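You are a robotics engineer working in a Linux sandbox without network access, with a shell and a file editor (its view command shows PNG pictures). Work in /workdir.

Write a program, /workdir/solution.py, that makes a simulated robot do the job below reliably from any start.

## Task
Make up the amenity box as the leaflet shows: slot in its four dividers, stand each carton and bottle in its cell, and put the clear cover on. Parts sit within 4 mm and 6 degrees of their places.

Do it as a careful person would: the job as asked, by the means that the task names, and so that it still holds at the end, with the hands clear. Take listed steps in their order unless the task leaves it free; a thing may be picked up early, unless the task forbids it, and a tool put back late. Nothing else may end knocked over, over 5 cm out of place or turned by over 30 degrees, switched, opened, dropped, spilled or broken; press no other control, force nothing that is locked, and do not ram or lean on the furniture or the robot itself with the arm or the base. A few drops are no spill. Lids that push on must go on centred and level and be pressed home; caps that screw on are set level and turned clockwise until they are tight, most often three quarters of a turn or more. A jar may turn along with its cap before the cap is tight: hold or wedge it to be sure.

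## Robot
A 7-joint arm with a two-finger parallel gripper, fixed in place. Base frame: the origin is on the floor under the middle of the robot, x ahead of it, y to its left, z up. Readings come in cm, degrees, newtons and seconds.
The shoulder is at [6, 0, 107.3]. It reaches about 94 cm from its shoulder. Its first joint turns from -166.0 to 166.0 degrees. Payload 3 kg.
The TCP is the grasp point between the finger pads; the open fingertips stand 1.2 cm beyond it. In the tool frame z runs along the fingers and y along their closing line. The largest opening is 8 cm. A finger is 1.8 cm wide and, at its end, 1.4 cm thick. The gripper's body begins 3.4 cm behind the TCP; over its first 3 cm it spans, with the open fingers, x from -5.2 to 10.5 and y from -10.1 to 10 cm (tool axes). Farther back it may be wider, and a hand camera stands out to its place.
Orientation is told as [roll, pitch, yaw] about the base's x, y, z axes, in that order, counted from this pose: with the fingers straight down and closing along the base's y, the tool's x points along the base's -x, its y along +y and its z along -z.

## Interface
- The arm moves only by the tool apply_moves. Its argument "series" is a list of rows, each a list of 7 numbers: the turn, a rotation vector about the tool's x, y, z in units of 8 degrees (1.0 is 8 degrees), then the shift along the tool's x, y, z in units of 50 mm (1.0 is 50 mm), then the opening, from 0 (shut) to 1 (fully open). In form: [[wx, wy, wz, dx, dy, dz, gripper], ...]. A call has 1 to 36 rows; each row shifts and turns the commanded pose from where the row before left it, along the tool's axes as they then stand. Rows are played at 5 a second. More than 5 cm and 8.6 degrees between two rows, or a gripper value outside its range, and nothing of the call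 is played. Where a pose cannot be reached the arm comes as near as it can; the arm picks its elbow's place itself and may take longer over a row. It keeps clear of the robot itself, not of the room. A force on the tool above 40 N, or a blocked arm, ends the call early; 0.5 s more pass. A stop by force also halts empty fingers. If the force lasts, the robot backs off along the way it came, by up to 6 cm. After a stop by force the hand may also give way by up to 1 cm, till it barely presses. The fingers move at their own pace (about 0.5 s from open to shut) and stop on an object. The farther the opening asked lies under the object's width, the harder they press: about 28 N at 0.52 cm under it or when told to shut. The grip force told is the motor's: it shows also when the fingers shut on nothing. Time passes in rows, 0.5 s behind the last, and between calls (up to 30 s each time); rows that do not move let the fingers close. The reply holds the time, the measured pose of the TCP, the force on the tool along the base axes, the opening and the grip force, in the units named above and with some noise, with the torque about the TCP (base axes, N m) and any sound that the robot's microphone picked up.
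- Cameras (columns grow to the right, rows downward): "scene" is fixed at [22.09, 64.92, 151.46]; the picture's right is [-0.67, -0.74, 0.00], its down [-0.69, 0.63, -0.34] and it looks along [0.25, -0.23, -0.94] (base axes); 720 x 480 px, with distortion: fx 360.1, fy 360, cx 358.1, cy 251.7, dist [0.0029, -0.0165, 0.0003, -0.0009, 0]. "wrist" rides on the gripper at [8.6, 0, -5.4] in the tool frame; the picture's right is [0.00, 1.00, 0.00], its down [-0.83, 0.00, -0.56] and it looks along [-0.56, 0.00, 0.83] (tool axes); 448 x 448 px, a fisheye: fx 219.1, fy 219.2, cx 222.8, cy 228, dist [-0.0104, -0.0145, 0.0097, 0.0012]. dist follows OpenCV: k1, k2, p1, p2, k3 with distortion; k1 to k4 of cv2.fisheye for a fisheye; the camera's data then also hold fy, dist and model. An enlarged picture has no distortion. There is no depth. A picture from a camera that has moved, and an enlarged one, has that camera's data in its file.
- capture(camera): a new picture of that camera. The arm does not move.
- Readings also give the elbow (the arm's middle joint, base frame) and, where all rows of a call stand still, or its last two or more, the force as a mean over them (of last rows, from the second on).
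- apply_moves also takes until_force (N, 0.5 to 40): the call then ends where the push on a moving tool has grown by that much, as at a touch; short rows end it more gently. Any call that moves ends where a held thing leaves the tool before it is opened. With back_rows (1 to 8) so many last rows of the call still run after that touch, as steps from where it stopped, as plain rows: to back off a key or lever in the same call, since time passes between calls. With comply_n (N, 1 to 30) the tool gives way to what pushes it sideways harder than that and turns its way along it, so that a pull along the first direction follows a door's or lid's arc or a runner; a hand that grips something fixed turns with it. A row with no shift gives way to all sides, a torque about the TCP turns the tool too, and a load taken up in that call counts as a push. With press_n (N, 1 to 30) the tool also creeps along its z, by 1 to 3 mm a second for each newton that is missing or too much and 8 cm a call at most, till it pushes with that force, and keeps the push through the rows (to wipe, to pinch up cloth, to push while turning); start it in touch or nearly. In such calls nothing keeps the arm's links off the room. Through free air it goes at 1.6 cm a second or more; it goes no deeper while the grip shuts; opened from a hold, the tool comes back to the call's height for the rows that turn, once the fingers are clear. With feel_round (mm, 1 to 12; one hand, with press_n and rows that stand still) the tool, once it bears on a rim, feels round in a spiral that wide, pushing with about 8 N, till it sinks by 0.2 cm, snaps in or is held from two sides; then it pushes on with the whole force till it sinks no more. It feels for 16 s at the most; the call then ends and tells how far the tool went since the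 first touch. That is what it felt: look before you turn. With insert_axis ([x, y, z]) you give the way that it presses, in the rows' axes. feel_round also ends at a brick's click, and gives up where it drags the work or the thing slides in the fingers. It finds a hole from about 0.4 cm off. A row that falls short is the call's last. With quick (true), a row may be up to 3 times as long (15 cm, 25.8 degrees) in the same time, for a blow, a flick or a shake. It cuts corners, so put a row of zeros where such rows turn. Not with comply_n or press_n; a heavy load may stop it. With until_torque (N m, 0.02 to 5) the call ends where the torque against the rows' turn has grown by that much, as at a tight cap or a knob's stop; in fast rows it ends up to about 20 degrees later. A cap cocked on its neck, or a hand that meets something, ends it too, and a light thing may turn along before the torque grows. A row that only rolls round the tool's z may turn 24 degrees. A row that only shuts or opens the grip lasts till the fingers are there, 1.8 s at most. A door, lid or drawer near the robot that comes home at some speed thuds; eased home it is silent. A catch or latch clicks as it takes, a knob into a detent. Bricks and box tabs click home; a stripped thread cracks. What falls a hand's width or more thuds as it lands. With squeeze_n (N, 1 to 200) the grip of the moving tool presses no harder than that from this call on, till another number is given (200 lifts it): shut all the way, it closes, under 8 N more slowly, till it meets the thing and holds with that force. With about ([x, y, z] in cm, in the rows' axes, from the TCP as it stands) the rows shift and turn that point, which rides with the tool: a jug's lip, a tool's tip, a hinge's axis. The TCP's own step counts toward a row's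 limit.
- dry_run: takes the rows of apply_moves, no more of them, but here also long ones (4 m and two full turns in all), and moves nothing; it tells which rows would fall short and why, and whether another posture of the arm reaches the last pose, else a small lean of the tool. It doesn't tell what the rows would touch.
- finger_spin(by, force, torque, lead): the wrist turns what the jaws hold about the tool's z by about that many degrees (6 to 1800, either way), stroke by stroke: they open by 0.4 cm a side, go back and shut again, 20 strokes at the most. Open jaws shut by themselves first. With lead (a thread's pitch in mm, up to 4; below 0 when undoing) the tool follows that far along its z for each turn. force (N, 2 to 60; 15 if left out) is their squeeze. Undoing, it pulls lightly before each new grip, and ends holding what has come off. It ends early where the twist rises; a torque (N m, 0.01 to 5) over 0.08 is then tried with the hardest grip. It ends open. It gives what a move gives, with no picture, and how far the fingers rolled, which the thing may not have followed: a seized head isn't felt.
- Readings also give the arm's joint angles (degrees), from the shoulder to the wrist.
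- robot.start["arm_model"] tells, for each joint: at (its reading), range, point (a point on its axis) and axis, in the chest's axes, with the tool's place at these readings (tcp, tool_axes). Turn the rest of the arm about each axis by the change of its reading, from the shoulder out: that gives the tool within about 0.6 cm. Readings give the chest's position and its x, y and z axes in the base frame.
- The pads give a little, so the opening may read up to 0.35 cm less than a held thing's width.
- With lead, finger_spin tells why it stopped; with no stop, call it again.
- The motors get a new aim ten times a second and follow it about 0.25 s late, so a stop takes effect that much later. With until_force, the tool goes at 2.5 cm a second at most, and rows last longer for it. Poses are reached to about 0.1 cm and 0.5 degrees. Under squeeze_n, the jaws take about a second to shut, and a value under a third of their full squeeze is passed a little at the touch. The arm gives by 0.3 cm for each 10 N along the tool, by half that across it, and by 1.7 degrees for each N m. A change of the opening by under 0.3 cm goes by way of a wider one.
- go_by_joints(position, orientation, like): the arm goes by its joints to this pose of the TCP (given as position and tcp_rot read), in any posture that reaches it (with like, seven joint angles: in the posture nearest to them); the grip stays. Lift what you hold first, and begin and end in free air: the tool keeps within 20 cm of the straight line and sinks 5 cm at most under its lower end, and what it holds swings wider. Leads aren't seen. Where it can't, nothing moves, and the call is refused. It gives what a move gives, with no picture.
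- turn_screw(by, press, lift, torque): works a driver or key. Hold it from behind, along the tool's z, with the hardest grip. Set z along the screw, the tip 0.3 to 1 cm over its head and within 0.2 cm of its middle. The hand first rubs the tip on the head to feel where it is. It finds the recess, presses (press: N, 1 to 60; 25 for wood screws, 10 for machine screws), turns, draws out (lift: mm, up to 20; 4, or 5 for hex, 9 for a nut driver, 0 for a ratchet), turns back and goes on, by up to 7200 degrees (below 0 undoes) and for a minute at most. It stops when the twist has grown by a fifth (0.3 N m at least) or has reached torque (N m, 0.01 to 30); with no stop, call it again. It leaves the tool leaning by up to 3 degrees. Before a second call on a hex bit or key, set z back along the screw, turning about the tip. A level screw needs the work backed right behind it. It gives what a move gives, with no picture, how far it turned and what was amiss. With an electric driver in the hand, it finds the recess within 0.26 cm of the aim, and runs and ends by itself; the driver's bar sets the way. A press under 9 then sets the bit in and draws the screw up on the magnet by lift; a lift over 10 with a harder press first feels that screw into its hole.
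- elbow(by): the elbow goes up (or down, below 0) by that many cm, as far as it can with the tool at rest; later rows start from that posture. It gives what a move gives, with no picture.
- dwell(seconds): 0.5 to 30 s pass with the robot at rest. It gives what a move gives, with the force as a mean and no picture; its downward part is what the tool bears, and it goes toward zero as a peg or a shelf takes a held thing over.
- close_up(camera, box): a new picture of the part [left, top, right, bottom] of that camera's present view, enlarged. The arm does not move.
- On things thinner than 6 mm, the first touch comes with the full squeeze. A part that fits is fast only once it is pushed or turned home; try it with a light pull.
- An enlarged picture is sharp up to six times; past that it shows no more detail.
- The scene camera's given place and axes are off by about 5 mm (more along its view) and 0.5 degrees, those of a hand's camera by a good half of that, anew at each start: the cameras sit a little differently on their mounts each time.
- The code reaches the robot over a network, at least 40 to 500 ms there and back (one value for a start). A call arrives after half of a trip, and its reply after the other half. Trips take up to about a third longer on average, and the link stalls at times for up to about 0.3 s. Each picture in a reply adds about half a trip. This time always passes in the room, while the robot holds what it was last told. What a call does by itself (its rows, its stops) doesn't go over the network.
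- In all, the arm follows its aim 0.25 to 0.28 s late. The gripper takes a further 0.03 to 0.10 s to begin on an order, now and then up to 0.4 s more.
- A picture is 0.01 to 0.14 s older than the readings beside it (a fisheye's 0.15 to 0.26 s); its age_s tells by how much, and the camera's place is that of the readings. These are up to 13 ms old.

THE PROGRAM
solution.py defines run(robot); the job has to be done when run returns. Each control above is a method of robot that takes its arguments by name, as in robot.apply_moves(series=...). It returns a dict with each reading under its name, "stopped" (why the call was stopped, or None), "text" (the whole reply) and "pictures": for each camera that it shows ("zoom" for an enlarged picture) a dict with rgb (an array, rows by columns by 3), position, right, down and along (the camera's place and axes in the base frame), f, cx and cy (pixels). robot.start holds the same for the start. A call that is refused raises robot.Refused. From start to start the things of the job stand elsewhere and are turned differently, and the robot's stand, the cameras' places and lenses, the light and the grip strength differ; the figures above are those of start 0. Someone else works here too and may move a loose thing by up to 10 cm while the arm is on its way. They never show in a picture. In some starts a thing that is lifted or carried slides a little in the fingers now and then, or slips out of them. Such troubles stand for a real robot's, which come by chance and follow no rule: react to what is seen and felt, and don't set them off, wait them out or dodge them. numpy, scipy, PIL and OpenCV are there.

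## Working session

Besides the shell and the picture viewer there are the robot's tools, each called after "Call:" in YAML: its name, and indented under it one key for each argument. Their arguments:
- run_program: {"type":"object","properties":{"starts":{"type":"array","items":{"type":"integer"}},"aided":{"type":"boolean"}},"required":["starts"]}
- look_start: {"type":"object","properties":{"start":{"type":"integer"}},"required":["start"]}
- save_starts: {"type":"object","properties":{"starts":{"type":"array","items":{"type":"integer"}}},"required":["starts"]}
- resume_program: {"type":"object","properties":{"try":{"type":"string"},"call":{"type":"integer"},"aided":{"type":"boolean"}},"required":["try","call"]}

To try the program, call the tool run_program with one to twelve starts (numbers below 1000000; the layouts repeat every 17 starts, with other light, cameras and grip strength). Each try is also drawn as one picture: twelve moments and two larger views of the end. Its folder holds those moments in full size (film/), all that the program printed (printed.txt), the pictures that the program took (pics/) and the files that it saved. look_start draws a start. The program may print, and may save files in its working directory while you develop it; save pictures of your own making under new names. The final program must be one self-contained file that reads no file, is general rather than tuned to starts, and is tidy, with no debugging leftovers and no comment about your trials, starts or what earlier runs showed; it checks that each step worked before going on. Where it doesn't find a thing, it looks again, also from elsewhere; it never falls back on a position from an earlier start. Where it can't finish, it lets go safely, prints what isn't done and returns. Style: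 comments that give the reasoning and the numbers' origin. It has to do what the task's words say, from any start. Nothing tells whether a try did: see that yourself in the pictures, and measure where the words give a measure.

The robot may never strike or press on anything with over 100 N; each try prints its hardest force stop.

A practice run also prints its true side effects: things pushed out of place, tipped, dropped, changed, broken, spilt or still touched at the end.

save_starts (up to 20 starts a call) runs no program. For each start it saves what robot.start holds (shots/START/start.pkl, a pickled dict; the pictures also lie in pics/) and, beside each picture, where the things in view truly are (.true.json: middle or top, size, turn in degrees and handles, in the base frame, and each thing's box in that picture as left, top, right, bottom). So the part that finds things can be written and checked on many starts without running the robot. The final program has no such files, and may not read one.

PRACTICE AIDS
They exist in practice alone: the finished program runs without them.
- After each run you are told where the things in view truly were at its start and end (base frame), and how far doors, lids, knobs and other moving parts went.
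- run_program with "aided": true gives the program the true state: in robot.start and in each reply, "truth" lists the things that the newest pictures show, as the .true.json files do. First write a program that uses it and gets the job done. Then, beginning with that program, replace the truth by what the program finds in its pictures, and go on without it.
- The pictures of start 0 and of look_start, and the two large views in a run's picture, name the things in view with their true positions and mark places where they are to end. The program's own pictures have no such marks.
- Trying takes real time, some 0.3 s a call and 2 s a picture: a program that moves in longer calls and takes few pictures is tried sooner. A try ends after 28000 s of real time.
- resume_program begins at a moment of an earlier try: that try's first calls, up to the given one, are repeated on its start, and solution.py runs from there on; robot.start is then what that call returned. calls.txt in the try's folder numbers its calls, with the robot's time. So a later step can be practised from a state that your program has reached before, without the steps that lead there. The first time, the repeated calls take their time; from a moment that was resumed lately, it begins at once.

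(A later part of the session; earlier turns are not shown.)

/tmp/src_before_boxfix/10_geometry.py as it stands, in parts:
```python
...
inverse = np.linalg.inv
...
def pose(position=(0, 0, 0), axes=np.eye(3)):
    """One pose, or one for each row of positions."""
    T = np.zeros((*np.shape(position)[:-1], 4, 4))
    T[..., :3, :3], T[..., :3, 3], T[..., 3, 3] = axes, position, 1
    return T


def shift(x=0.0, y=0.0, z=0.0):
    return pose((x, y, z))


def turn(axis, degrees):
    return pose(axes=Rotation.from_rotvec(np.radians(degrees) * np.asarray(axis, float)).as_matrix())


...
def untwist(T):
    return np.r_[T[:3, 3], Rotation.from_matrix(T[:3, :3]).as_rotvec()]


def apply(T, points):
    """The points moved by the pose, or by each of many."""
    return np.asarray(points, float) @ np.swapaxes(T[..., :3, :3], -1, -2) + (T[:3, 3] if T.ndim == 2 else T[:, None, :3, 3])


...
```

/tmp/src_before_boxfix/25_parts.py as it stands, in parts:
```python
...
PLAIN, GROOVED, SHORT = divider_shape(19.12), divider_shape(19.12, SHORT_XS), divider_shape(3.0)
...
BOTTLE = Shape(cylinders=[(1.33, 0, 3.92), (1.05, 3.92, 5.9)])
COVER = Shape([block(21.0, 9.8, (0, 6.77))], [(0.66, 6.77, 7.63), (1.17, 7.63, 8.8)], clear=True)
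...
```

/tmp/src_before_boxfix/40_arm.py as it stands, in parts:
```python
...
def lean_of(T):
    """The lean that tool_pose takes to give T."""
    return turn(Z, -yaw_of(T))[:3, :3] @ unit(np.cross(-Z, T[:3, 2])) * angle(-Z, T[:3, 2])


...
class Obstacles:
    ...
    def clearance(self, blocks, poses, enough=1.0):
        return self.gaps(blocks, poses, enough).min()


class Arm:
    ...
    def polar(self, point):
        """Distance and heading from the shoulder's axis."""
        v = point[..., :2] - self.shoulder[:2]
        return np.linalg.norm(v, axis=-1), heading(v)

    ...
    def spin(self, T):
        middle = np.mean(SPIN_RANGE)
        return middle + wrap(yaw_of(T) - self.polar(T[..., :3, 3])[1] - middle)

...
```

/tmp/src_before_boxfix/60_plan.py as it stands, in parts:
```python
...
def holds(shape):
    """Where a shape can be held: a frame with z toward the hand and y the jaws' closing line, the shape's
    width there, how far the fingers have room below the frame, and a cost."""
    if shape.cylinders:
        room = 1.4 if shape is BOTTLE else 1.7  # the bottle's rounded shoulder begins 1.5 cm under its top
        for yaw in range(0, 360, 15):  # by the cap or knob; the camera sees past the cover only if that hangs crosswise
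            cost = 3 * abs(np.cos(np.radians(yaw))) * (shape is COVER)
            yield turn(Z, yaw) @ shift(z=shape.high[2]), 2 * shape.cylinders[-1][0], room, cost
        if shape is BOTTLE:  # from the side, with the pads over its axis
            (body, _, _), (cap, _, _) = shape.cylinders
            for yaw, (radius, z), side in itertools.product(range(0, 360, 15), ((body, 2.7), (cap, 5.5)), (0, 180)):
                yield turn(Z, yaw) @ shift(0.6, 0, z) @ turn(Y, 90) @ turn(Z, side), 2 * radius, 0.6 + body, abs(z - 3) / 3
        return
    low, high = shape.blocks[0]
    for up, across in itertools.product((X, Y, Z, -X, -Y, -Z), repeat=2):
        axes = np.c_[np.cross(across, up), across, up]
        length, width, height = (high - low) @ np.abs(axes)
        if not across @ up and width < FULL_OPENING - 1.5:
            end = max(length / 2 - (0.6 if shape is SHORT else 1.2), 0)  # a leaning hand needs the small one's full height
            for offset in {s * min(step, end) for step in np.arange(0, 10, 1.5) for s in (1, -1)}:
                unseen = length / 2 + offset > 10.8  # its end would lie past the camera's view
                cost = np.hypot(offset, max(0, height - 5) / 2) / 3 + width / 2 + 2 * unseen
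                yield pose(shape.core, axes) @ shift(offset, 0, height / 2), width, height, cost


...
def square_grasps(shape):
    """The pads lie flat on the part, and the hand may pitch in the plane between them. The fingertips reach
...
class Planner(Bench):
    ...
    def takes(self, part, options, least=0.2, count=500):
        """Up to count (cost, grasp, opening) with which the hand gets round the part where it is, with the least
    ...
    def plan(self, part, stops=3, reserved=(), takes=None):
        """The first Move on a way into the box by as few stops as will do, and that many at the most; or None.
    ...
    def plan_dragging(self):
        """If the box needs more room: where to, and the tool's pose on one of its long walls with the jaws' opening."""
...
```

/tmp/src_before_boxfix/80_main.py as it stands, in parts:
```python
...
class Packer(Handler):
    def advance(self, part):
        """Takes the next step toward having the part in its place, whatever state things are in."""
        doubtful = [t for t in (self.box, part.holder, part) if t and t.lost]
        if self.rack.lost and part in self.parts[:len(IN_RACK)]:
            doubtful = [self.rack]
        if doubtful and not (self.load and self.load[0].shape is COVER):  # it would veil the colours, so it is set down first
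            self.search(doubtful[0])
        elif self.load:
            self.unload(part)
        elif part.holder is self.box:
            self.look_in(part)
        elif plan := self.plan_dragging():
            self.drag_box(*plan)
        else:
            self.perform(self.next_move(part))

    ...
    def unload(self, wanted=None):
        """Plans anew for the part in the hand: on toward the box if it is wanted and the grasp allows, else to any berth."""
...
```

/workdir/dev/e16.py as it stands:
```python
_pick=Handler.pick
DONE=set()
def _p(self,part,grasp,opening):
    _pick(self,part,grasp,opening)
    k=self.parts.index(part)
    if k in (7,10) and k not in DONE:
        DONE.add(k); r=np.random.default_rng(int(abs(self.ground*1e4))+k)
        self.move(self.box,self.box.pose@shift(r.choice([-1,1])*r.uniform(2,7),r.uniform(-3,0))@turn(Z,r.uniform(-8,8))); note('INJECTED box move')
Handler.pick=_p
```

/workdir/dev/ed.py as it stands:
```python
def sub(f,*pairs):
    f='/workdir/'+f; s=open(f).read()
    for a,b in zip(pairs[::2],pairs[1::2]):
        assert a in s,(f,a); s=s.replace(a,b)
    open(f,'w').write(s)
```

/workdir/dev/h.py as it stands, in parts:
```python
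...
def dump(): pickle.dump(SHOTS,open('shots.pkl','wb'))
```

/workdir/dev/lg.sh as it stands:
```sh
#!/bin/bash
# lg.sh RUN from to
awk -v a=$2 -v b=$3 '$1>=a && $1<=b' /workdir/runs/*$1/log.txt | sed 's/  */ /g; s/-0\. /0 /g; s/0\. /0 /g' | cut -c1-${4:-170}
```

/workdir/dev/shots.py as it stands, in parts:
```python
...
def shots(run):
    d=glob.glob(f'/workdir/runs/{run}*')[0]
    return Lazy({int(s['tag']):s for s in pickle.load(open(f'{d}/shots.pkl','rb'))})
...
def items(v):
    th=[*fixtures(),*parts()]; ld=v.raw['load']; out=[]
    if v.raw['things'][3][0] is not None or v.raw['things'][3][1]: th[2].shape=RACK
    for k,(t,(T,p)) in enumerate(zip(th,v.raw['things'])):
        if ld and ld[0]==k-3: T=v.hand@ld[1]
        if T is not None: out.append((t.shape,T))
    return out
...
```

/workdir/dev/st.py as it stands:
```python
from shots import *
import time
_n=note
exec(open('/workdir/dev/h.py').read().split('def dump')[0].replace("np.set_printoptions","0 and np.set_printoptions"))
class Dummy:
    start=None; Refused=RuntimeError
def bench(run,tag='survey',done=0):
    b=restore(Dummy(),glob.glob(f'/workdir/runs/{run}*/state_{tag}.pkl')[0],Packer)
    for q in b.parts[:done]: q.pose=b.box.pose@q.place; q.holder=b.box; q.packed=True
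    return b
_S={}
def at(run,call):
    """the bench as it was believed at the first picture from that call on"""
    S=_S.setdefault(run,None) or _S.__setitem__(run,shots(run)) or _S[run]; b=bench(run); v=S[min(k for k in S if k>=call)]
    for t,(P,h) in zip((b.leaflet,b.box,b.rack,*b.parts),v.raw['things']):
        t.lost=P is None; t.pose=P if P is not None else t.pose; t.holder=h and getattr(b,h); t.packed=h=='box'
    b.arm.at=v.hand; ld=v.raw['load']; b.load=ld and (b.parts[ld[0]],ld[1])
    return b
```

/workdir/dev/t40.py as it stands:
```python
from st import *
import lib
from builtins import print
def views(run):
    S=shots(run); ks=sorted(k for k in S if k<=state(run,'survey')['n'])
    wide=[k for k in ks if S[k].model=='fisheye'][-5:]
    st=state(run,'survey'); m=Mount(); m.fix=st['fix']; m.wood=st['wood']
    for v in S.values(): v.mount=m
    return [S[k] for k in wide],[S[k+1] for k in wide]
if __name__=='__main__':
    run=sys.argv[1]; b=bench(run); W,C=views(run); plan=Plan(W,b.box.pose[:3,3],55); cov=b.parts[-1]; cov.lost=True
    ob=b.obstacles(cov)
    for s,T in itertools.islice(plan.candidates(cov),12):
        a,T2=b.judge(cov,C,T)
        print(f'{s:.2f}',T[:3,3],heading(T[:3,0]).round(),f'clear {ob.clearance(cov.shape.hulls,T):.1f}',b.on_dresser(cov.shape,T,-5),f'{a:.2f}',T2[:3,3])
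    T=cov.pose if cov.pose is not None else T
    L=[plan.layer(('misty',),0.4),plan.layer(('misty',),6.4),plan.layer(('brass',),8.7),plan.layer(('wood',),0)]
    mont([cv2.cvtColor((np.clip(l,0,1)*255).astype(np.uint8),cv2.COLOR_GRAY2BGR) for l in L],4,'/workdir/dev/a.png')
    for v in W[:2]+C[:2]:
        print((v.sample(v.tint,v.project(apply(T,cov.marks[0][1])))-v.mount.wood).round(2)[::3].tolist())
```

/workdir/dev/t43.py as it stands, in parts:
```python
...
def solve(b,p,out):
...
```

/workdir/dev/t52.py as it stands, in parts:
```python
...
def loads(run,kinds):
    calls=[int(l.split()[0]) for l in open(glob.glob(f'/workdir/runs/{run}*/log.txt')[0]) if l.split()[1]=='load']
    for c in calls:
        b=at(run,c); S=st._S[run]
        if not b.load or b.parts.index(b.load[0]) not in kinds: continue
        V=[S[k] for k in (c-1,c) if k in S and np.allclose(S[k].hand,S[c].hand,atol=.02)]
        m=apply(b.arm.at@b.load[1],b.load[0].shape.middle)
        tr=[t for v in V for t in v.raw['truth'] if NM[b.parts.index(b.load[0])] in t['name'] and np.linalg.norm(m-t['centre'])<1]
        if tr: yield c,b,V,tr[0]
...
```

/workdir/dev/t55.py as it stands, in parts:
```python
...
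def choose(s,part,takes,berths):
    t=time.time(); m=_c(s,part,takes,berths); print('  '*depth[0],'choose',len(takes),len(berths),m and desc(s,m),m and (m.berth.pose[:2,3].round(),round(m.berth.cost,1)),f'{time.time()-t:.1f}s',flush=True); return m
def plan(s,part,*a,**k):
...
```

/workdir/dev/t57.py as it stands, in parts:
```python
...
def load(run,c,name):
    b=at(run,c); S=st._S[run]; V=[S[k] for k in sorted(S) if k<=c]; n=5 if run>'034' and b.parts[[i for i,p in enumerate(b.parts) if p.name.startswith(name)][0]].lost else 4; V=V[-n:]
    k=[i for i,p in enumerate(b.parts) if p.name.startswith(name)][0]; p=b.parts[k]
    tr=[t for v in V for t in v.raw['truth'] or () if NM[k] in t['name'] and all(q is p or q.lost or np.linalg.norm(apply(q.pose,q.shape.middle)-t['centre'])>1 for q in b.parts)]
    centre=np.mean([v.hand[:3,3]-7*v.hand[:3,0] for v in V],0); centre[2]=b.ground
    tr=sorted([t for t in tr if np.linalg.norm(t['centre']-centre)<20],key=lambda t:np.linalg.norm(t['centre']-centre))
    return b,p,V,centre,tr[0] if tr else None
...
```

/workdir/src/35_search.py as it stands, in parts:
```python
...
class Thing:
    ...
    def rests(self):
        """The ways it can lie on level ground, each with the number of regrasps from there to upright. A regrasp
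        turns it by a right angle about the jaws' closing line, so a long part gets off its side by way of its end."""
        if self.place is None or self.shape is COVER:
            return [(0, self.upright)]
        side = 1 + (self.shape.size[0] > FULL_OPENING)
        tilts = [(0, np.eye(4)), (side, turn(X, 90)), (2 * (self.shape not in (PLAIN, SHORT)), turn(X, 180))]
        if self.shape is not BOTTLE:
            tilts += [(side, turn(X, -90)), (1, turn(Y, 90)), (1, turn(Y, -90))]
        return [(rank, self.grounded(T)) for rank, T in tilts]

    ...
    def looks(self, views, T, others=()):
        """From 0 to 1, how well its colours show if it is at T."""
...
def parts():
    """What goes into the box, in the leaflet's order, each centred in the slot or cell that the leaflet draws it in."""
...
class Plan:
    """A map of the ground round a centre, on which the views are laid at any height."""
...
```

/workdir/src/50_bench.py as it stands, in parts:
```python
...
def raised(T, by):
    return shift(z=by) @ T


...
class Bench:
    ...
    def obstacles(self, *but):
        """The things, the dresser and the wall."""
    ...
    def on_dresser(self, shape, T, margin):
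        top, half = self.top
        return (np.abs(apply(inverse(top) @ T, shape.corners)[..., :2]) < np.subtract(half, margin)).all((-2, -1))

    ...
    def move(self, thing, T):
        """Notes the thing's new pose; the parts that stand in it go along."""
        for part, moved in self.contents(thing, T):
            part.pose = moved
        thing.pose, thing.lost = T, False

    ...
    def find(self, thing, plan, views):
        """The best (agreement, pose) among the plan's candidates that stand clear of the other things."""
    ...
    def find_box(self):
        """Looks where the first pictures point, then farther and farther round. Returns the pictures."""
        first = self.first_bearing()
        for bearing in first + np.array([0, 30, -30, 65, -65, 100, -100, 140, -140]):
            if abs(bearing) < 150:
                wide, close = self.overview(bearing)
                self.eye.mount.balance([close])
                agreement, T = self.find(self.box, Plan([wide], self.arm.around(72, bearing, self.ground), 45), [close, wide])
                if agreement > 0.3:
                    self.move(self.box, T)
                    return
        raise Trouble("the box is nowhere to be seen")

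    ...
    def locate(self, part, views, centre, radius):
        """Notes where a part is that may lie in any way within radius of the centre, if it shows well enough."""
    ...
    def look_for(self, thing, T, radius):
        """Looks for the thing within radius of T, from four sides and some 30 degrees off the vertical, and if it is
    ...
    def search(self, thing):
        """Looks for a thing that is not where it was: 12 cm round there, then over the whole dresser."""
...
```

```bash
cd /workdir/dev; cat > t70.py <<'E'
from st import *
import re, builtins, st
P=builtins.print
st.note=lambda *a:None
for run in sys.argv[1:]:
    log=open(glob.glob(f'/workdir/runs/{run}*/log.txt')[0]).read()
    inj=[int(m) for m in re.findall(r'(\d+) INJECTED',log)]
    calls=[int(m) for m in re.findall(r'(\d+) spot box',log) if int(m)>inj[0]][:4]+[int(m) for m in re.findall(r'(\d+) spot box',log) if len(inj)>1 and int(m)>inj[1]][:2]
    S=shots(run); keys=sorted(S)
    true=S[max(k for k in keys if k<inj[0])].raw['things'][1][0]
    for c in sorted(set(calls)):
        ks=[k for k in keys if k<=c]
        wide=S[ks[-2]].model=='fisheye'
        ks=ks[-12:] if wide else ks[-5:]
        b=at(run,ks[-1]); b.box.pose=b.parts[1].pose@inverse(b.parts[1].place); b.box.lost=True
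        vs=[S[k] for k in ks]
        t=time.time()
        if wide: plan,views=Plan(vs[::2],b.box.pose[:3,3],65),vs[1::2]
        else: plan,views=Plan(vs,np.r_[b.box.pose[:2,3],b.ground],18),vs
        a,T=b.find(b.box,plan,views)
        P(run,c,'wide' if wide else 'near',b.load and b.load[0].name,f'{a:.2f} looks {b.looks(b.box,views,T):.2f}',(untwist(inverse(true)@T)*U)[[0,1,5]].round(1),f'{time.time()-t:.1f}s')
E
(OMP_NUM_THREADS=1 python3 t70.py 042_start153 042_start157 > /tmp/a.txt 2>&1 &  OMP_NUM_THREADS=1 python3 t70.py 042_start158 042_start284 > /tmp/b.txt 2>&1; wait); cat /tmp/a.txt /tmp/b.txt
```

```text
042_start153 278 near sewing kit 0.42 looks 0.70 [ 0. -0.  0.] 3.3s
042_start153 297 wide sewing kit 0.64 looks 0.88 [ 0.4 -0.  -0.1] 5.7s
042_start153 307 near sewing kit 0.39 looks 0.68 [-0.1  0.1 -0. ] 3.9s
042_start153 335 near None 0.58 looks 0.84 [ 0.1  0.1 -0. ] 3.5s
042_start157 303 near sewing kit 0.49 looks 0.73 [0.2 0.4 0. ] 3.4s
042_start157 322 wide sewing kit 0.66 looks 0.89 [ 0.4 -0.2  0.1] 3.7s
042_start157 432 near None 0.59 looks 0.81 [0.1 0.4 0.1] 3.0s
042_start157 451 wide None 0.64 looks 0.86 [0.  0.  0.1] 4.2s
042_start158 265 near sewing kit 0.44 looks 0.67 [ 0.2  0.2 -0.1] 3.6s
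042_start158 284 wide sewing kit 0.62 looks 0.84 [ 0.4 -0.5 -0.2] 5.5s
042_start158 294 near sewing kit 0.40 looks 0.63 [ 0.4  0.2 -0.1] 2.7s
042_start158 313 wide sewing kit 0.61 looks 0.83 [ 0.2 -0.5 -0.2] 4.8s
042_start284 277 near sewing kit 0.38 looks 0.61 [-0.1  0.1 -0. ] 2.4s
042_start284 296 wide sewing kit 0.58 looks 0.79 [ 0.1  0.5 -0. ] 4.4s
042_start284 306 near sewing kit 0.36 looks 0.59 [0.1 0.1 0. ] 2.9s
042_start284 414 near None 0.58 looks 0.79 [-0.2  0.1 -0. ] 3.3s
042_start284 432 wide None 0.59 looks 0.79 [-0.2  0.5 -0.1] 5.8s
```

```bash
cd /workdir/dev; cat > /tmp/p.py <<'E'
from ed import sub
sub('src/80_main.py',
'''        if doubtful and not (self.load and self.load[0].shape is COVER):  # it would veil the colours, so it is set down first
            self.search(doubtful[0])
        elif self.load:
            self.unload(part)
''',
'''        if self.load:
            # A short look round is taken with the load in hand, unless that is the cover, which veils the colours.
            if not doubtful or self.load[0].shape is COVER or not self.look_for(doubtful[0], doubtful[0].pose, 12):
                self.unload(part)
        elif doubtful:
            self.search(doubtful[0])
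''')
sub('src/50_bench.py','then farther and farther round. Returns the pictures."""','then farther and farther round."""')
sub('dev/e16.py','k in (7,10)','k in ((1,4,7,10),(3,5,6,9))[int(abs(self.ground*1e4))%2]')
E
PYTHONPATH=. python3 /tmp/p.py; ./build.sh dev/h.py dev/e16.py dev/e9.py
```

```text
(no output)
```

Call:
run_program:
  starts: [153,158,231,202]
  aided: true

```text
start 153: the program ran to its end; ended at 1218 s after 524 calls; force stops 0; side effects: none; picture: runs/043_start153/film.png
truly, at the start (base frame, cm): amenity box middle [53.2, 53.0, 81.7], turned -43.0 degrees; plain long divider middle [34.6, 66.4, 82.2], turned 46.0 degrees; grooved long divider middle [37.2, 63.9, 82.2], turned 46.0 degrees; short divider middle [36.2, 58.0, 82.2], turned 46.0 degrees; short divider middle [43.1, 65.1, 82.2], turned 46.0 degrees; dental kit carton middle [60.5, 35.9, 82.0], turned -144.0 degrees; dental kit carton middle [44.1, 46.0, 82.0], turned -36.0 degrees; shower cap carton middle [62.6, 24.4, 82.3], turned -132.0 degrees; sewing kit carton middle [76.3, 22.6, 82.3], turned -163.0 degrees; lotion bottle middle [79.7, 14.8, 82.9], turned -46.0 degrees; lotion bottle middle [70.8, 14.5, 82.9], turned -97.0 degrees; clear cover middle [29.8, 73.7, 84.4], turned 46.0 degrees
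truly, at the end (base frame, cm): amenity box middle [51.7, 51.5, 81.7], turned -43.0 degrees; plain long divider middle [52.9, 52.7, 82.8], turned 137.0 degrees; grooved long divider middle [51.1, 50.8, 82.8], turned -43.0 degrees; short divider middle [47.4, 52.2, 82.8], turned 45.0 degrees; short divider middle [52.3, 47.5, 82.8], turned 46.0 degrees; dental kit carton middle [53.7, 53.7, 83.2], turned -43.0 degrees; dental kit carton middle [52.1, 51.9, 83.2], turned -43.0 degrees; shower cap carton middle [45.0, 54.4, 83.5], turned -43.0 degrees; sewing kit carton middle [49.8, 49.9, 83.5], turned -44.0 degrees; lotion bottle middle [55.8, 44.1, 84.1], turned -4.0 degrees; lotion bottle middle [53.5, 46.3, 84.1], turned -50.0 degrees; clear cover middle [51.8, 51.5, 85.6], turned -43.0 degrees; divider rack middle [37.2, 63.9, 80.8], turned -44.0 degrees; leaflet middle [66.7, 63.4, 94.3], turned -45.0 degrees
truly, parts that move: top amenity cupboard drawer slides from 0 (shut) to 308 (open) mm: 0 at the start, 0 to 0 on the way, 0 at the end; left amenity cupboard door turns from 0 (shut) to 108 (open) degrees: 0 at the start, 0 to 0 on the way, 0 at the end; middle amenity cupboard drawer slides from 0 (shut) to 308 (open) mm: 0 at the start, 0 to 0 on the way, 0 at the end
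84 Setback: the box is no longer where it was
328 Setback: the sewing kit slipped out of the fingers
402 Setback: the right bottle slipped out of the fingers
470 Setback: the box is no longer where it was
524 The box is made up.

start 158: the program ran to its end; ended at 957 s after 465 calls; force stops 0; side effects: none; picture: runs/043_start158/film.png
truly, at the start (base frame, cm): amenity box middle [44.3, 54.4, 81.7], turned -45.0 degrees; plain long divider middle [23.5, 67.9, 82.2], turned 51.0 degrees; grooved long divider middle [26.3, 65.6, 82.2], turned 51.0 degrees; short divider middle [25.7, 59.6, 82.2], turned 51.0 degrees; short divider middle [32.0, 67.4, 82.2], turned 51.0 degrees; dental kit carton middle [43.4, 36.6, 82.0], turned -20.0 degrees; dental kit carton middle [62.3, 24.6, 82.0], turned 140.0 degrees; shower cap carton middle [33.0, 45.9, 82.3], turned -178.0 degrees; sewing kit carton middle [61.3, 16.9, 82.3], turned -20.0 degrees; lotion bottle middle [60.0, 46.9, 82.9], turned 58.0 degrees; lotion bottle middle [73.3, 25.5, 82.9], turned -90.0 degrees; clear cover middle [20.4, 78.4, 84.4], turned 43.0 degrees
truly, at the end (base frame, cm): amenity box middle [42.5, 52.6, 81.7], turned -45.0 degrees; plain long divider middle [43.8, 53.8, 82.8], turned 135.0 degrees; grooved long divider middle [41.9, 52.0, 82.8], turned -45.0 degrees; short divider middle [38.2, 53.4, 82.8], turned 45.0 degrees; short divider middle [42.9, 48.6, 82.8], turned 44.0 degrees; dental kit carton middle [44.5, 54.7, 83.2], turned -45.0 degrees; dental kit carton middle [42.8, 52.9, 83.2], turned 135.0 degrees; shower cap carton middle [36.0, 55.6, 83.5], turned 134.0 degrees; sewing kit carton middle [40.6, 51.0, 83.5], turned 135.0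 degrees; lotion bottle middle [44.2, 47.3, 84.1], turned 88.0 degrees; lotion bottle middle [46.6, 45.2, 84.1], turned -60.0 degrees; clear cover middle [42.5, 52.6, 85.6], turned -44.0 degrees; leaflet middle [54.9, 67.5, 94.3], turned -43.0 degrees; divider rack middle [26.1, 65.7, 80.8], turned -39.0 degrees
truly, parts that move: top amenity cupboard drawer slides from 0 (shut) to 308 (open) mm: 0 at the start, 0 to 0 on the way, 0 at the end; left amenity cupboard door turns from 0 (shut) to 108 (open) degrees: 0 at the start, 0 to 0 on the way, 0 at the end; middle amenity cupboard drawer slides from 0 (shut) to 308 (open) mm: 0 at the start, 0 to 0 on the way, 0 at the end
85 Setback: the box is no longer where it was
465 The box is made up.

start 231: the program ran to its end; ended at 767 s after 406 calls; force stops 0; side effects: none; picture: runs/043_start231/film.png
truly, at the start (base frame, cm): amenity box middle [57.3, 53.5, 81.7], turned -33.0 degrees; plain long divider middle [39.7, 69.8, 82.2], turned 43.0 degrees; grooved long divider middle [42.2, 67.2, 82.2], turned 43.0 degrees; short divider middle [40.8, 61.3, 82.2], turned 43.0 degrees; short divider middle [48.1, 68.1, 82.2], turned 43.0 degrees; dental kit carton middle [66.8, 42.1, 82.0], turned 45.0 degrees; dental kit carton middle [70.7, 38.1, 82.0], turned 49.0 degrees; shower cap carton middle [45.3, 46.2, 82.3], turned -57.0 degrees; sewing kit carton middle [73.5, 24.4, 82.3], turned 23.0 degrees; lotion bottle middle [80.3, 21.9, 82.9], turned 45.0 degrees; lotion bottle middle [76.8, 34.9, 82.9], turned -22.0 degrees; clear cover middle [29.5, 75.2, 84.4], turned -149.0 degrees
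truly, at the end (base frame, cm): amenity box middle [57.3, 53.5, 81.7], turned -33.0 degrees; plain long divider middle [58.3, 55.0, 82.8], turned -33.0 degrees; grooved long divider middle [56.9, 52.8, 82.8], turned -33.0 degrees; short divider middle [52.9, 53.4, 82.8], turned 57.0 degrees; short divider middle [58.6, 49.8, 82.8], turned 57.0 degrees; dental kit carton middle [58.9, 56.0, 83.2], turned 147.0 degrees; dental kit carton middle [57.6, 54.0, 83.2], turned 147.0 degrees; shower cap carton middle [50.5, 55.1, 83.5], turned -33.0 degrees; sewing kit carton middle [55.8, 51.6, 83.5], turned 146.0 degrees; lotion bottle middle [60.1, 48.7, 84.1], turned 102.0 degrees; lotion bottle middle [62.8, 47.1, 84.1], turned 5.0 degrees; clear cover middle [57.2, 53.5, 85.6], turned 147.0 degrees; divider rack middle [42.1, 67.3, 80.8], turned -47.0 degrees; leaflet middle [72.8, 64.6, 94.3], turned -46.0 degrees
truly, parts that move: top amenity cupboard drawer slides from 0 (shut) to 308 (open) mm: 0 at the start, 0 to 0 on the way, 0 at the end; left amenity cupboard door turns from 0 (shut) to 108 (open) degrees: 0 at the start, 0 to 0 on the way, 0 at the end; middle amenity cupboard drawer slides from 0 (shut) to 308 (open) mm: 0 at the start, 0 to 0 on the way, 0 at the end
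132 Setback: the box is no longer where it was
406 The box is made up.

start 202: the program ran to its end; ended at 903 s after 444 calls; force stops 0; side effects: none; picture: runs/043_start202/film.png
truly, at the start (base frame, cm): amenity box middle [38.6, 52.4, 81.7], turned -41.0 degrees; plain long divider middle [24.7, 70.0, 82.2], turned 45.0 degrees; grooved long divider middle [27.3, 67.4, 82.2], turned 45.0 degrees; short divider middle [26.2, 61.5, 82.2], turned 45.0 degrees; short divider middle [33.2, 68.6, 82.2], turned 45.0 degrees; dental kit carton middle [52.7, 43.3, 82.0], turned 47.0 degrees; dental kit carton middle [65.5, 24.5, 82.0], turned -135.0 degrees; shower cap carton middle [68.0, 16.6, 82.3], turned -105.0 degrees; sewing kit carton middle [73.9, 36.6, 82.3], turned -78.0 degrees; lotion bottle middle [64.4, 46.2, 82.9], turned 111.0 degrees; lotion bottle middle [35.7, 41.4, 82.9], turned 163.0 degrees; clear cover middle [15.0, 74.8, 84.4], turned 42.0 degrees; divider rack middle [27.2, 67.5, 80.8], turned -45.0 degrees
truly, at the end (base frame, cm): amenity box middle [38.7, 52.5, 81.7], turned -41.0 degrees; plain long divider middle [39.8, 53.9, 82.8], turned -41.0 degrees; grooved long divider middle [38.2, 51.8, 82.8], turned -41.0 degrees; short divider middle [34.4, 53.0, 82.8], turned 48.0 degrees; short divider middle [39.4, 48.7, 82.8], turned 49.0 degrees; dental kit carton middle [40.7, 54.7, 83.2], turned 140.0 degrees; dental kit carton middle [39.1, 52.8, 83.2], turned -40.0 degrees; shower cap carton middle [32.0, 55.0, 83.5], turned -41.0 degrees; sewing kit carton middle [36.9, 50.8, 83.5], turned -40.0 degrees; lotion bottle middle [68.9, 46.1, 81.3], turned 88.0 degrees; lotion bottle middle [40.7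, 47.3, 84.1], turned 168.0 degrees; clear cover middle [15.0, 74.8, 84.4], turned 42.0 degrees; leaflet middle [52.4, 70.1, 94.3], turned -44.0 degrees
truly, parts that move: top amenity cupboard drawer slides from 0 (shut) to 308 (open) mm: 0 at the start, 0 to 0 on the way, 0 at the end; left amenity cupboard door turns from 0 (shut) to 108 (open) degrees: 0 at the start, 0 to 0 on the way, 0 at the end
74 Setback: the box is no longer where it was
279 Setback: the shower cap slipped out of the fingers
327 Setback: the box is no longer where it was
393 Setback: the right bottle slipped out of the fingers
403 Setback: there is no way to take hold of the right bottle
444 Not in place: right bottle, cover.
```

```bash
cd /workdir/dev; grep -h -E "INJECTED|spot box" ../runs/043_*/log.txt | cut -c1-60 | sed 's/  */ /g' | tr '\n' ';'; echo; ./lg.sh 043_start202 380 450 200
```

```text
 19 spot box 0.51 (array([52.8, 53. , 80. ]), array([-0.,; 80 INJECTED box move; 94 spot box 0.49 (array([51.7, 51.6, 80. ]), array([-0.,; 180 INJECTED box move; 194 spot box 0.26 (array([51.7, 51.5, 80. ]), array([-0.; 219 spot box 0.48 (array([51.7, 51.5, 80. ]), array([0.,; 313 INJECTED box move; 326 spot box 0.44 (array([51.6, 51.5, 80. ]), array([0.,; 467 INJECTED box move; 494 spot box 0.58 (array([51.6, 51.5, 80. ]), array([-0.; 19 spot box 0.34 (array([44.6, 54. , 80. ]), array([ 0.,; 81 INJECTED box move; 95 spot box 0.47 (array([42.5, 52.6, 79.9]), array([ 0.,; 181 INJECTED box move; 195 spot box 0.26 (array([42.5, 52.6, 79.9]), array([ 0.; 220 spot box 0.47 (array([42.5, 52.6, 79.9]), array([0.,; 314 INJECTED box move; 327 spot box 0.41 (array([42.5, 52.6, 79.9]), array([ 0.; 408 INJECTED box move; 435 spot box 0.60 (array([42.5, 52.5, 79.9]), array([ 0.; 19 spot box 0.40 (array([38.7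, 52.3, 80. ]), array([0., ; 70 INJECTED box move; 84 spot box 0.45 (array([38.7, 52.4, 79.9]), array([-0.,; 170 INJECTED box move; 184 spot box 0.23 (array([38.7, 52.4, 79.9]), array([-0.; 209 spot box 0.44 (array([38.6, 52.4, 79.9]), array([0.,; 324 INJECTED box move; 337 spot box 0.42 (array([38.7, 52.5, 79.9]), array([-0.; 19 spot box 0.46 (array([57.1, 53.3, 80. ]), array([0., ; 129 INJECTED box move; 142 spot box 0.49 (array([57.3, 53.5, 80. ]), array([-0.; 199 INJECTED box move; 213 spot box 0.35 (array([57.3, 53.5, 80. ]), array([0.,; 242 INJECTED box move; 255 spot box 0.47 (array([57.3, 53.5, 80. ]), array([-0.; 344 INJECTED box move; 357 spot box 0.50 (array([57.3, 53.5, 80. ]), array([-0.;
 382 box 0.77 [ 0.2 0 -0.1]
 383 look_in 0.83 0.45 [ 0 -1.4 0.5 0.2 0 0 ] [0.1 1.6 0.5]
 383 == left bottle True 736.1
 383 MOVE right bottle [0 0 5.8] w2.1/3.9 [0 0.] [0 -0.] box [0 0 1.]
 385 sight right b 0.79 0.32 [ 0.2 1. 0 0 0 0 ]
 389 closed 2.0 of 2.10
 392 STOP stopped in row 9: the held thing left the tool; the commanded pose is now the measured one [-0.7, 0.1, 1.1] [-0.02, -0.06, 0.0] 0.01
 392 SLIP right bottle [56.8 45.8 8.6] 753.8
 393 ## Setback: the right bottle slipped out of the fingers
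 403 locate right b 0.52
 403 sup [114.]
 403 -> [68.9 46. 1.3] [10 0 0.]
 403 ## Setback: there is no way to take hold of the right bottle
 413 locate right b 0.52
 413 sup [122.]
 413 -> [68.9 46. 1.3] [10 0 -0.]
 413 ## Setback: there is no way to take hold of the right bottle
 423 locate right b 0.53
 423 sup [126.]
 423 -> [68.9 46. 1.3] [10 0 -0.]
 423 ## Setback: there is no way to take hold of the right bottle
 433 locate right b 0.54
 433 sup [128.]
 433 -> [68.9 46. 1.3] [10 0 0.]
 433 ## Setback: there is no way to take hold of the right bottle
 433 == right bottle False 862.4
 443 locate right b 0.53
 443 sup [120.]
 443 -> [68.9 46. 1.3] [10 0 -0.]
 444 ## Not in place: right bottle, cover.
```

View /workdir/runs/043_start202/film.png

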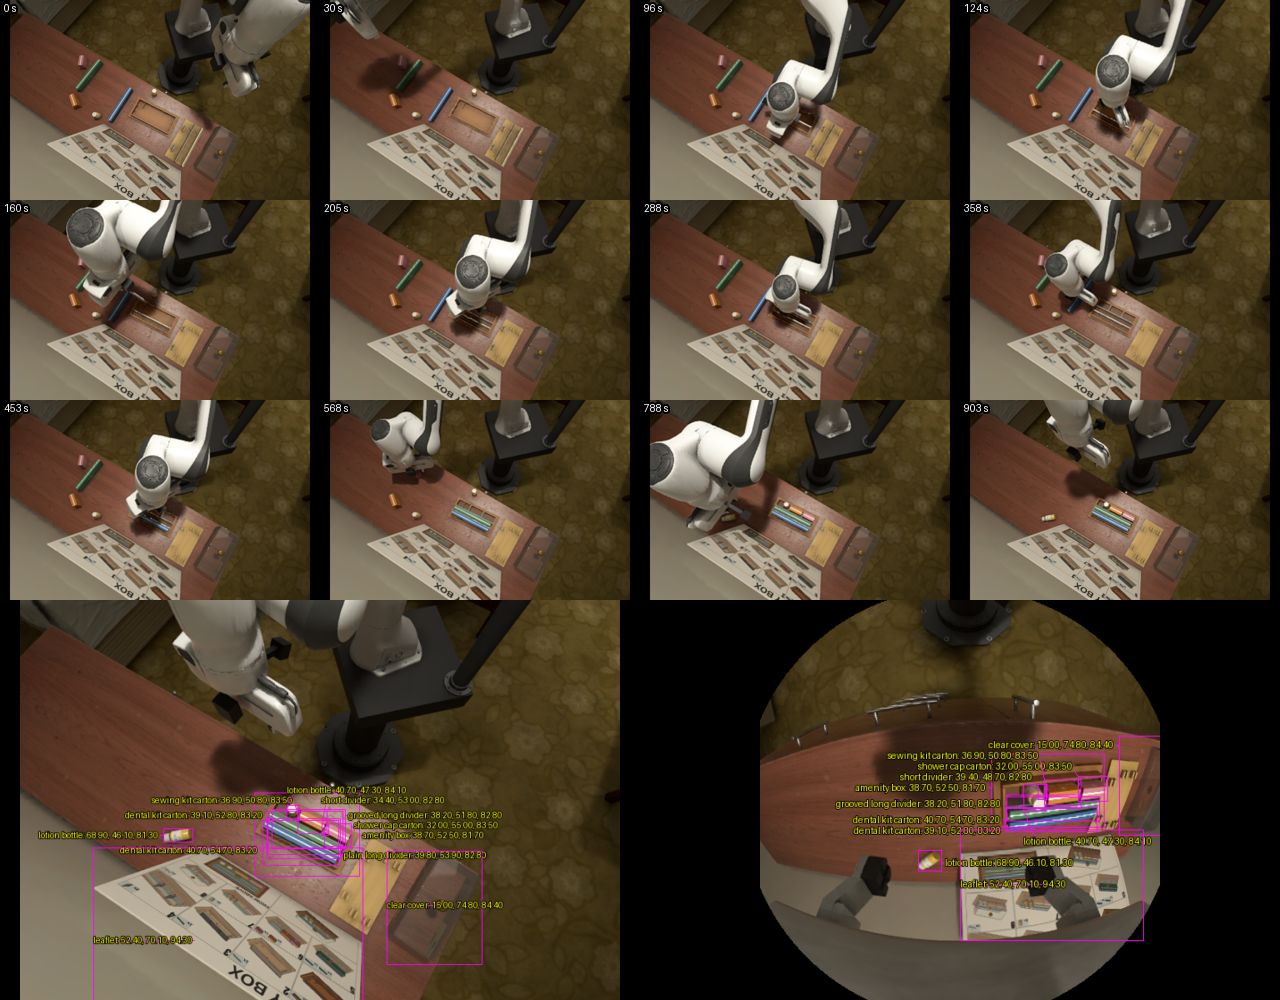

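```bash
cd /workdir/dev; cat > t71.py <<'E'
from st import *
import builtins; P=builtins.print
run='043_start202'; S=shots(run); ks=[k for k in sorted(S) if 393<k<=403]
b=at(run,ks[0]); p=b.parts[9]; vs=[S[k] for k in ks]
b.locate(p,vs,np.array([62,46,b.ground]),18)
P(p.pose.round(2), b.arm.polar(p.pose[:3,3]))
top,half=b.top; P('top',apply(inverse(top),apply(p.pose,p.shape.middle)),half)
P('leaflet',apply(inverse(b.leaflet.pose),apply(p.pose,p.shape.middle)))
tk=b.takes(p,square_grasps(p.shape)); P(len(tk))
for c,g,o in tk[:10]: P(round(c,1),g.tool[:3,3],g.span,lean_of(p.pose@g.tool),b.arm.spin(p.pose@g.tool))
t=time.time(); P(b.plan(p),time.time()-t)
pickle.dump(p.pose,open('/tmp/pp.pkl','wb'))
E
python3 t71.py
```

```text
Traceback (most recent call last):
  File "/workdir/dev/t71.py", line 5, in <module>
    b.locate(p,vs,np.array([62,46,b.ground]),18)
    ~~~~~~~~^^^^^^^^^^^^^^^^^^^^^^^^^^^^^^^^^^^^
  File "/workdir/src/50_bench.py", line 308, in locate
    note(f"locate {part.name[:7]} {max(agreements):.2f}")  #D
    ^^^^
NameError: name 'note' is not defined. Did you mean: 'None'?
```

```bash
cd /workdir/dev; sed -i 's/^import builtins; P=builtins.print/import builtins,lib; P=builtins.print; lib.note=P/' t71.py; python3 t71.py
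```

```text
locate right b 0.52
   sup [113.]
   -> [68.903 45.981  1.33 ] [10.  0.  0.]
[[-0.   -0.04  1.   65.96]
 [ 0.   -1.   -0.04 46.11]
 [ 1.    0.    0.   81.24]
 [ 0.    0.    0.    1.  ]] (np.float64(75.6348118926514), np.float64(37.56132264828818))
top [-3.926  9.557  1.33 ] (69.2461929321289, 20.56387710571289)
leaflet [28.541  0.716  1.569]
6
2.4 [0.267 0.    5.5  ] 2.1 [ -0. -10.   0.] -37.48821896596766
2.5 [0.267 0.    5.5  ] 2.1 [ 0. 10.  0.] 142.51178103403237
4.9 [0.676 0.181 5.5  ] 2.1 [15. -0.  0.] -37.385021417471364
5.0 [0.676 0.181 5.5  ] 2.1 [-15.   0.   0.] 142.6149785825287
5.2 [0.676 0.181 2.7  ] 2.66 [15. -0.  0.] -38.64022726894379
5.3 [0.676 0.181 2.7  ] 2.66 [-15.   0.   0.] 141.35977273105624
None 1.518381118774414
```

```bash
cd /workdir/dev; head -c 2500 t57.py; echo ------; head -c 2000 t43.py; ls ../runs/*/state_survey.pkl | sed 's/.*runs.//; s/.state.*//' | tr '\n' ' '
```

```text
# locate against the truth, on the looks of aided runs.  t57.py i/n runs...
from st import *
import st,os,re
print=builtins.print
L=[]; Bench.locate.__globals__['note']=lambda *a:L.append(a)
NM={0:'plain',1:'grooved',2:'short',3:'short',4:'dental',5:'dental',6:'shower',7:'sewing',8:'lotion',9:'lotion',10:'cover'}
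def cases(pats):
    for d in sorted(glob.glob('/workdir/runs/*/log.txt')):
        run=d.split('/')[-2]
        if any(a in run for a in pats):
            for l in open(d):
                if m:=re.match(r'\s+(\d+) locate (.{5,7}) ',l): yield run,int(m[1]),m[2].strip()
def load(run,c,name):
    b=at(run,c); S=st._S[run]; V=[S[k] for k in sorted(S) if k<=c]; n=5 if run>'034' and b.parts[[i for i,p in enumerate(b.parts) if p.name.startswith(name)][0]].lost else 4; V=V[-n:]
    k=[i for i,p in enumerate(b.parts) if p.name.startswith(name)][0]; p=b.parts[k]
    tr=[t for v in V for t in v.raw['truth'] or () if NM[k] in t['name'] and all(q is p or q.lost or np.linalg.norm(apply(q.pose,q.shape.middle)-t['centre'])>1 for q in b.parts)]
    centre=np.mean([v.hand[:3,3]-7*v.hand[:3,0] for v in V],0); centre[2]=b.ground
    tr=sorted([t for t in tr if np.linalg.norm(t['centre']-centre)<20],key=lambda t:np.linalg.norm(t['centre']-centre))
    return b,p,V,centre,tr[0] if tr else None
def error(p,T,t):
    a=angle(T[:3,2],Z); tilts=[a,180-a]+[angle(T[:3,0],Z),180-angle(T[:3,0],Z)]*(p.shape is SHORT)
    return np.linalg.norm(apply(T,p.shape.middle)-t['centre']),min(abs(x-t['tilt']) for x in tilts)
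if __name__=='__main__':
    i,n=map(int,sys.argv[1].split('/')); tot=collections.Counter(); last=None
    for j,(run,c,name) in enumerate(cases(sys.argv[2:])):
        if j%n!=i: continue
        if run!=last: st._S.clear(); last=run
        b,p,V,centre,t=load(run,c,name); L.clear(); ok=b.locate(p,V,centre,18 if p.lost else 10)
        if not ok: r='missed' if t else 'absent'
        elif not t: r='ghost'
        else: d,a=error(p,p.pose,t); r='ok' if d<0.35 and a<8 else f'off'
        tot[r]+=1
        if r not in('ok','absent'): print(run[1:3],run[9:],c,name,r,*( [f'{d:.1f}cm {a:.0f}deg'] if r=='off' else []),L[0][0][-4:],int(max(L[1][1])) if len(L)>1 else '',t and (t['tilt'],t['foot_top_z']),flush=True)
    print(dict(tot))
------
# offline nominal planning on recorded surveys
from t40 import *
import st,os
st.note=lib.note=lambda *a:0
def desc(b,m):
    A=m.part.pose@m.grasp.tool; B=m.berth.pose@m.grasp.tool
    f=lambda T:(f'{lean_of(T)[1]:.0f}'+(f'/{lean_of(T)[0]:.0f}' if abs(lean_of(T)[0])>1 else '')).replace('-0','0')
    sl=b.slide_for(b.obstacles(m.part),B,m.grasp.span,MAX_SLIDE)
    s=f"{m.part.name[:2]}{' ROUGH'*int(m.grasp.span>m.grasp.width)}{' W'*int(m.grasp.width>3)} x{m.grasp.tool[0,3]:.0f} {f(A)}>{f(B)} o{m.opening-m.grasp.span:.1f} d{sl:.1f}"+('' if m.berth.holder is b.box else f" PARK {m.berth.holder.name if m.berth.holder else '%.0f'%gap(m.part.pose,m.berth.pose)[0]}{'xy '[np.abs(m.berth.pose[2,:3]).argmax()]}")
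    return s.replace(' x0','').replace(' x-0','').replace(' 0>0','').replace(' o1.8','').replace(' d0.0','')
def solve(b,p,out):
    for _ in range(7):
        if pl:=b.plan_dragging():
            out.append(f'DRAG {(untwist(inverse(b.box.pose)@pl[0])*[1,1,1,1,1,57.3])[[0,1,5]].round(1).tolist()}'); b.move(b.box,pl[0])
        if p.holder is b.box: break
        try: m=b.next_move(p)
        except Trouble: out.append(p.name[:2]+' NONE'); break
        out.append(desc(b,m)); q=m.part; q.pose=m.berth.pose; q.holder=m.berth.holder
        if m.grasp.span>m.grasp.width and not m.berth.holder:
            r=max([r for _,r in q.rests() if np.ptp(apply(r,q.shape.corners)[:,1])>1],key=lambda r:r[2,:3]@q.pose[2,:3]); c=apply(q.pose,q.shape.core); A=q.pose[:3,:3]@r[:3,:3].T
            q.pose=shift(*c[:2],b.ground)@turn(Z,heading(A[:,0]))@r
        if p.holder is b.box: break
    p.pose,p.holder,p.packed,p.lost=b.box.pose@p.place,b.box,True,False
def full(run):
    b=bench(run); W,C=views(run); plan=Plan(W,b.box.pose[:3,3],55); b.outline_dresser(plan)
    if b.parts[-1].pose is None: b.spot(b.parts[-1],plan,C)
    return b
if __name__=='__main__':
  for d in sorted(glob.glob('/workdir/runs/*/state_survey.pkl')):
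    run=d.split('/')[-2]
    if not any(a in run for a in sys.a011_start42 011_start44 020_start44 022_start51 022_start61 023_start52 023_start61 024_start52 024_start53 024_start54 024_start55 024_start56 024_start57 027_start58 027_start59 027_start60 027_start62 027_start63 027_start64 027_start65 027_start66 029_start67 029_start71 030_start69 030_start74 030_start80 030_start84 031_start85 031_start87 031_start90 031_start93 032_start106 032_start109 032_start111 032_start112 032_start113 032_start115 032_start116 032_start117 033_start120 033_start122 033_start125 033_start127 033_start131 033_start135 034_start131 034_start135 034_start136 034_start138 034_start141 034_start143 035_start153 035_start154 035_start155 035_start156 035_start157 035_start159 035_start161 035_start162 035_start165 035_start167 035_start169 041_start202 041_start210 041_start219 041_start222 041_start231 041_start243 041_start250 041_start284 042_start153 042_start157 042_start158 042_start284 043_start153 043_start158 043_start202 043_start231 
```

```bash
cd /workdir/dev; cat > /tmp/p.py <<'E'
from ed import sub
sub('src/35_search.py',
'''        tilts = [(0, np.eye(4)), (side, turn(X, 90)), (2 * (self.shape not in (PLAIN, SHORT)), turn(X, 180))]
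        if self.shape is not BOTTLE:
            tilts += [(side, turn(X, -90)), (1, turn(Y, 90)), (1, turn(Y, -90))]
''',
'''        tilts = [(0, np.eye(4)), (1, turn(Y, -90)), (2 * (self.shape not in (PLAIN, SHORT)), turn(X, 180))]
        if self.shape is not BOTTLE:  # which is always taken to lie with its x axis up
            tilts += [(side, turn(X, 90)), (side, turn(X, -90)), (1, turn(Y, 90))]
''')
E
PYTHONPATH=. python3 /tmp/p.py; python3 t71.py | tail -1 | cut -c1-200
cat > t72.py <<'E'
# planning from random fallen poses. t72.py i/n seed parts
from st import *
import st,lib,builtins; P=builtins.print
st.note=lib.note=lambda *a:0
src=open('t43.py').read(); exec(src[src.index('def desc'):src.index('def full')])
RUNS={}
for d in sorted(glob.glob('/workdir/runs/*/state_survey.pkl')):
    run=d.split('/')[-2]
    if run>'032': RUNS[int(run.split('start')[1])%17]=run
def case(seed,k):
    r=np.random.default_rng(seed*20+k); run=list(RUNS.values())[r.integers(len(RUNS))]
    b=bench(run)
    if any(q.pose is None for q in b.parts): return None
    if pl:=b.plan_dragging(): b.move(b.box,pl[0])
    for q in b.parts[:k]: q.pose=b.box.pose@q.place; q.holder=b.box; q.packed=True
    p=b.parts[k]; A,B=p.pose[:3,3],b.box.pose[:3,3]; p.holder=None; ob=b.obstacles(p)
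    for _ in range(200):
        rests=p.rests(); rest=rests[r.integers(len(rests))][1]
        if np.ptp(apply(rest,p.shape.corners)[:,2])>7.5 and p.shape is not COVER: continue
        c=A+(B-A)*r.random()+r.normal(0,7 if p.shape is BOTTLE else 4,3)
        T=shift(*c[:2],b.ground)@turn(Z,r.uniform(0,360))@rest
        if b.on_dresser(p.shape,T,0) and ob.clearance(p.shape.hulls,raised(T,0.05))>0: p.pose=T; return run,b,p
def where(b,p):
    m=apply(p.pose,p.shape.middle); top,half=b.top
    return f'r{b.arm.polar(m)[0]:.0f} wall{half[1]-apply(inverse(top),m)[1]:.0f} leaf{apply(inverse(b.leaflet.pose),m)[:2].round()} box{apply(inverse(b.box.pose),m)[:2].round()} up{p.pose[2,:3].round()}'
if __name__=='__main__':
    i,n=map(int,sys.argv[1].split('/')); a,z=map(int,sys.argv[2].split('-')); tot=collections.Counter()
    for seed in range(a+i,z,n):
        for k in map(int,sys.argv[3:]):
            if not (c:=case(seed,k)): continue
            run,b,p=c; w=where(b,p); out=[]; t=time.time(); solve(b,p,out)
            bad=any('NONE' in o for o in out) or len(out)>=7; tot[k,'bad' if bad else 'ok']+=1; tot[k,'moves']+=len(out)
            if bad: P(seed,k,run[9:],w,len(out),out[-1],f'{time.time()-t:.0f}s',flush=True)
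    P(sorted(tot.items()))
E
(OMP_NUM_THREADS=1 timeout 550 python3 t72.py 0/2 0-40 0 2 5 7 9 10 > /tmp/a.txt 2>&1 &  OMP_NUM_THREADS=1 timeout 550 python3 t72.py 1/2 0-40 1 3 4 6 8 9 > /tmp/b.txt 2>&1; wait); cat /tmp/a.txt /tmp/b.txt
```

```text
       [ 0.   ,  0.   ,  0.   ,  1.   ]]), holder=None)) 1.7993543148040771
4 9 153 r75 wall19 leaf[12. -7.] box[15.  5.] up[1. 0. 0.] 1 ri NONE 0s
22 10 157 r91 wall16 leaf[-30.  -5.] box[-33.  10.] up[0. 0. 1.] 1 co NONE 0s
1 8 161 r76 wall17 leaf[ 9. -5.] box[2. 8.] up[1. 0. 0.] 1 le NONE 2s
3 9 157 r91 wall11 leaf[38.  0.] box[35. 12.] up[1. 0. 0.] 1 ri NONE 0s
9 8 202 r68 wall20 leaf[13. -8.] box[11.  7.] up[ 0.  0. -1.] 1 le NONE 0s
31 6 169 r87 wall6 leaf[22.  6.] box[-18. -18.] up[ 0.  0. -1.] 1 sh NONE 18s
```

```bash
cd /workdir/dev; cat > /tmp/p.py <<'E'
from ed import sub
sub('src/60_plan.py',
'''        if shape is BOTTLE:  # from the side, with the pads over its axis
            (body, _, _), (cap, _, _) = shape.cylinders
            for yaw, (radius, z), side in itertools.product(range(0, 360, 15), ((body, 2.7), (cap, 5.5)), (0, 180)):
                yield turn(Z, yaw) @ shift(0.6, 0, z) @ turn(Y, 90) @ turn(Z, side), 2 * radius, 0.6 + body, abs(z - 3) / 3
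''',
'''        if shape is BOTTLE:  # from the side, with the pads over its axis: across its body, across its cap, or end to end
            (body, _, _), (cap, _, length) = shape.cylinders
            ways = (2.7, 0, 2 * body, 0.1), (5.5, 0, 2 * cap, 0.8), (length / 2, 90, length, 3)
            for yaw, (z, spin, width, cost), side in itertools.product(range(0, 360, 15), ways, (0, 180)):
                yield turn(Z, yaw) @ shift(0.6, 0, z) @ turn(Y, 90) @ turn(Z, spin + side), width, 0.6 + body, cost
''')
E
PYTHONPATH=. python3 /tmp/p.py
(OMP_NUM_THREADS=1 timeout 550 python3 t72.py 0/2 0-100 8 9 > /tmp/a.txt 2>&1 &  OMP_NUM_THREADS=1 timeout 550 python3 t72.py 1/2 0-100 8 9 > /tmp/b.txt 2>&1; wait); cat /tmp/a.txt /tmp/b.txt
```

```text
4 9 153 r75 wall19 leaf[12. -7.] box[15.  5.] up[1. 0. 0.] 1 ri NONE 0s
10 8 155 r93 wall7 leaf[25.  5.] box[22. 16.] up[ 0.  0. -1.] 1 le NONE 0s
50 8 167 r84 wall9 leaf[15.  3.] box[ 16. -12.] up[0. 0. 1.] 1 le NONE 0s
64 9 202 r82 wall6 leaf[23.  6.] box[22. 20.] up[1. 0. 0.] 1 ri NONE 0s
66 8 169 r87 wall6 leaf[21.  6.] box[-17. -18.] up[0. 0. 1.] 1 le NONE 0s
80 9 202 r70 wall18 leaf[10. -6.] box[8. 9.] up[1. 0. 0.] 1 ri NONE 0s
90 9 155 r82 wall16 leaf[ 7. -4.] box[4. 9.] up[ 0.  0. -1.] 1 ri NONE 0s
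96 9 143 r85 wall3 leaf[19.  9.] box[20. 21.] up[0. 0. 1.] 1 ri NONE 0s
98 9 157 r92 wall19 leaf[56. -7.] box[53.  4.] up[0. 0. 1.] 1 ri NONE 0s
[((8, 'bad'), 3), ((8, 'moves'), 77), ((8, 'ok'), 47), ((9, 'bad'), 6), ((9, 'moves'), 78), ((9, 'ok'), 44)]
1 8 161 r76 wall17 leaf[ 9. -5.] box[2. 8.] up[1. 0. 0.] 1 le NONE 2s
3 9 157 r91 wall11 leaf[38.  0.] box[35. 12.] up[1. 0. 0.] 1 ri NONE 0s
9 8 202 r68 wall20 leaf[13. -8.] box[11.  7.] up[ 0.  0. -1.] 1 le NONE 0s
[((8, 'bad'), 2), ((8, 'moves'), 82), ((8, 'ok'), 48), ((9, 'bad'), 1), ((9, 'moves'), 83), ((9, 'ok'), 49)]
```

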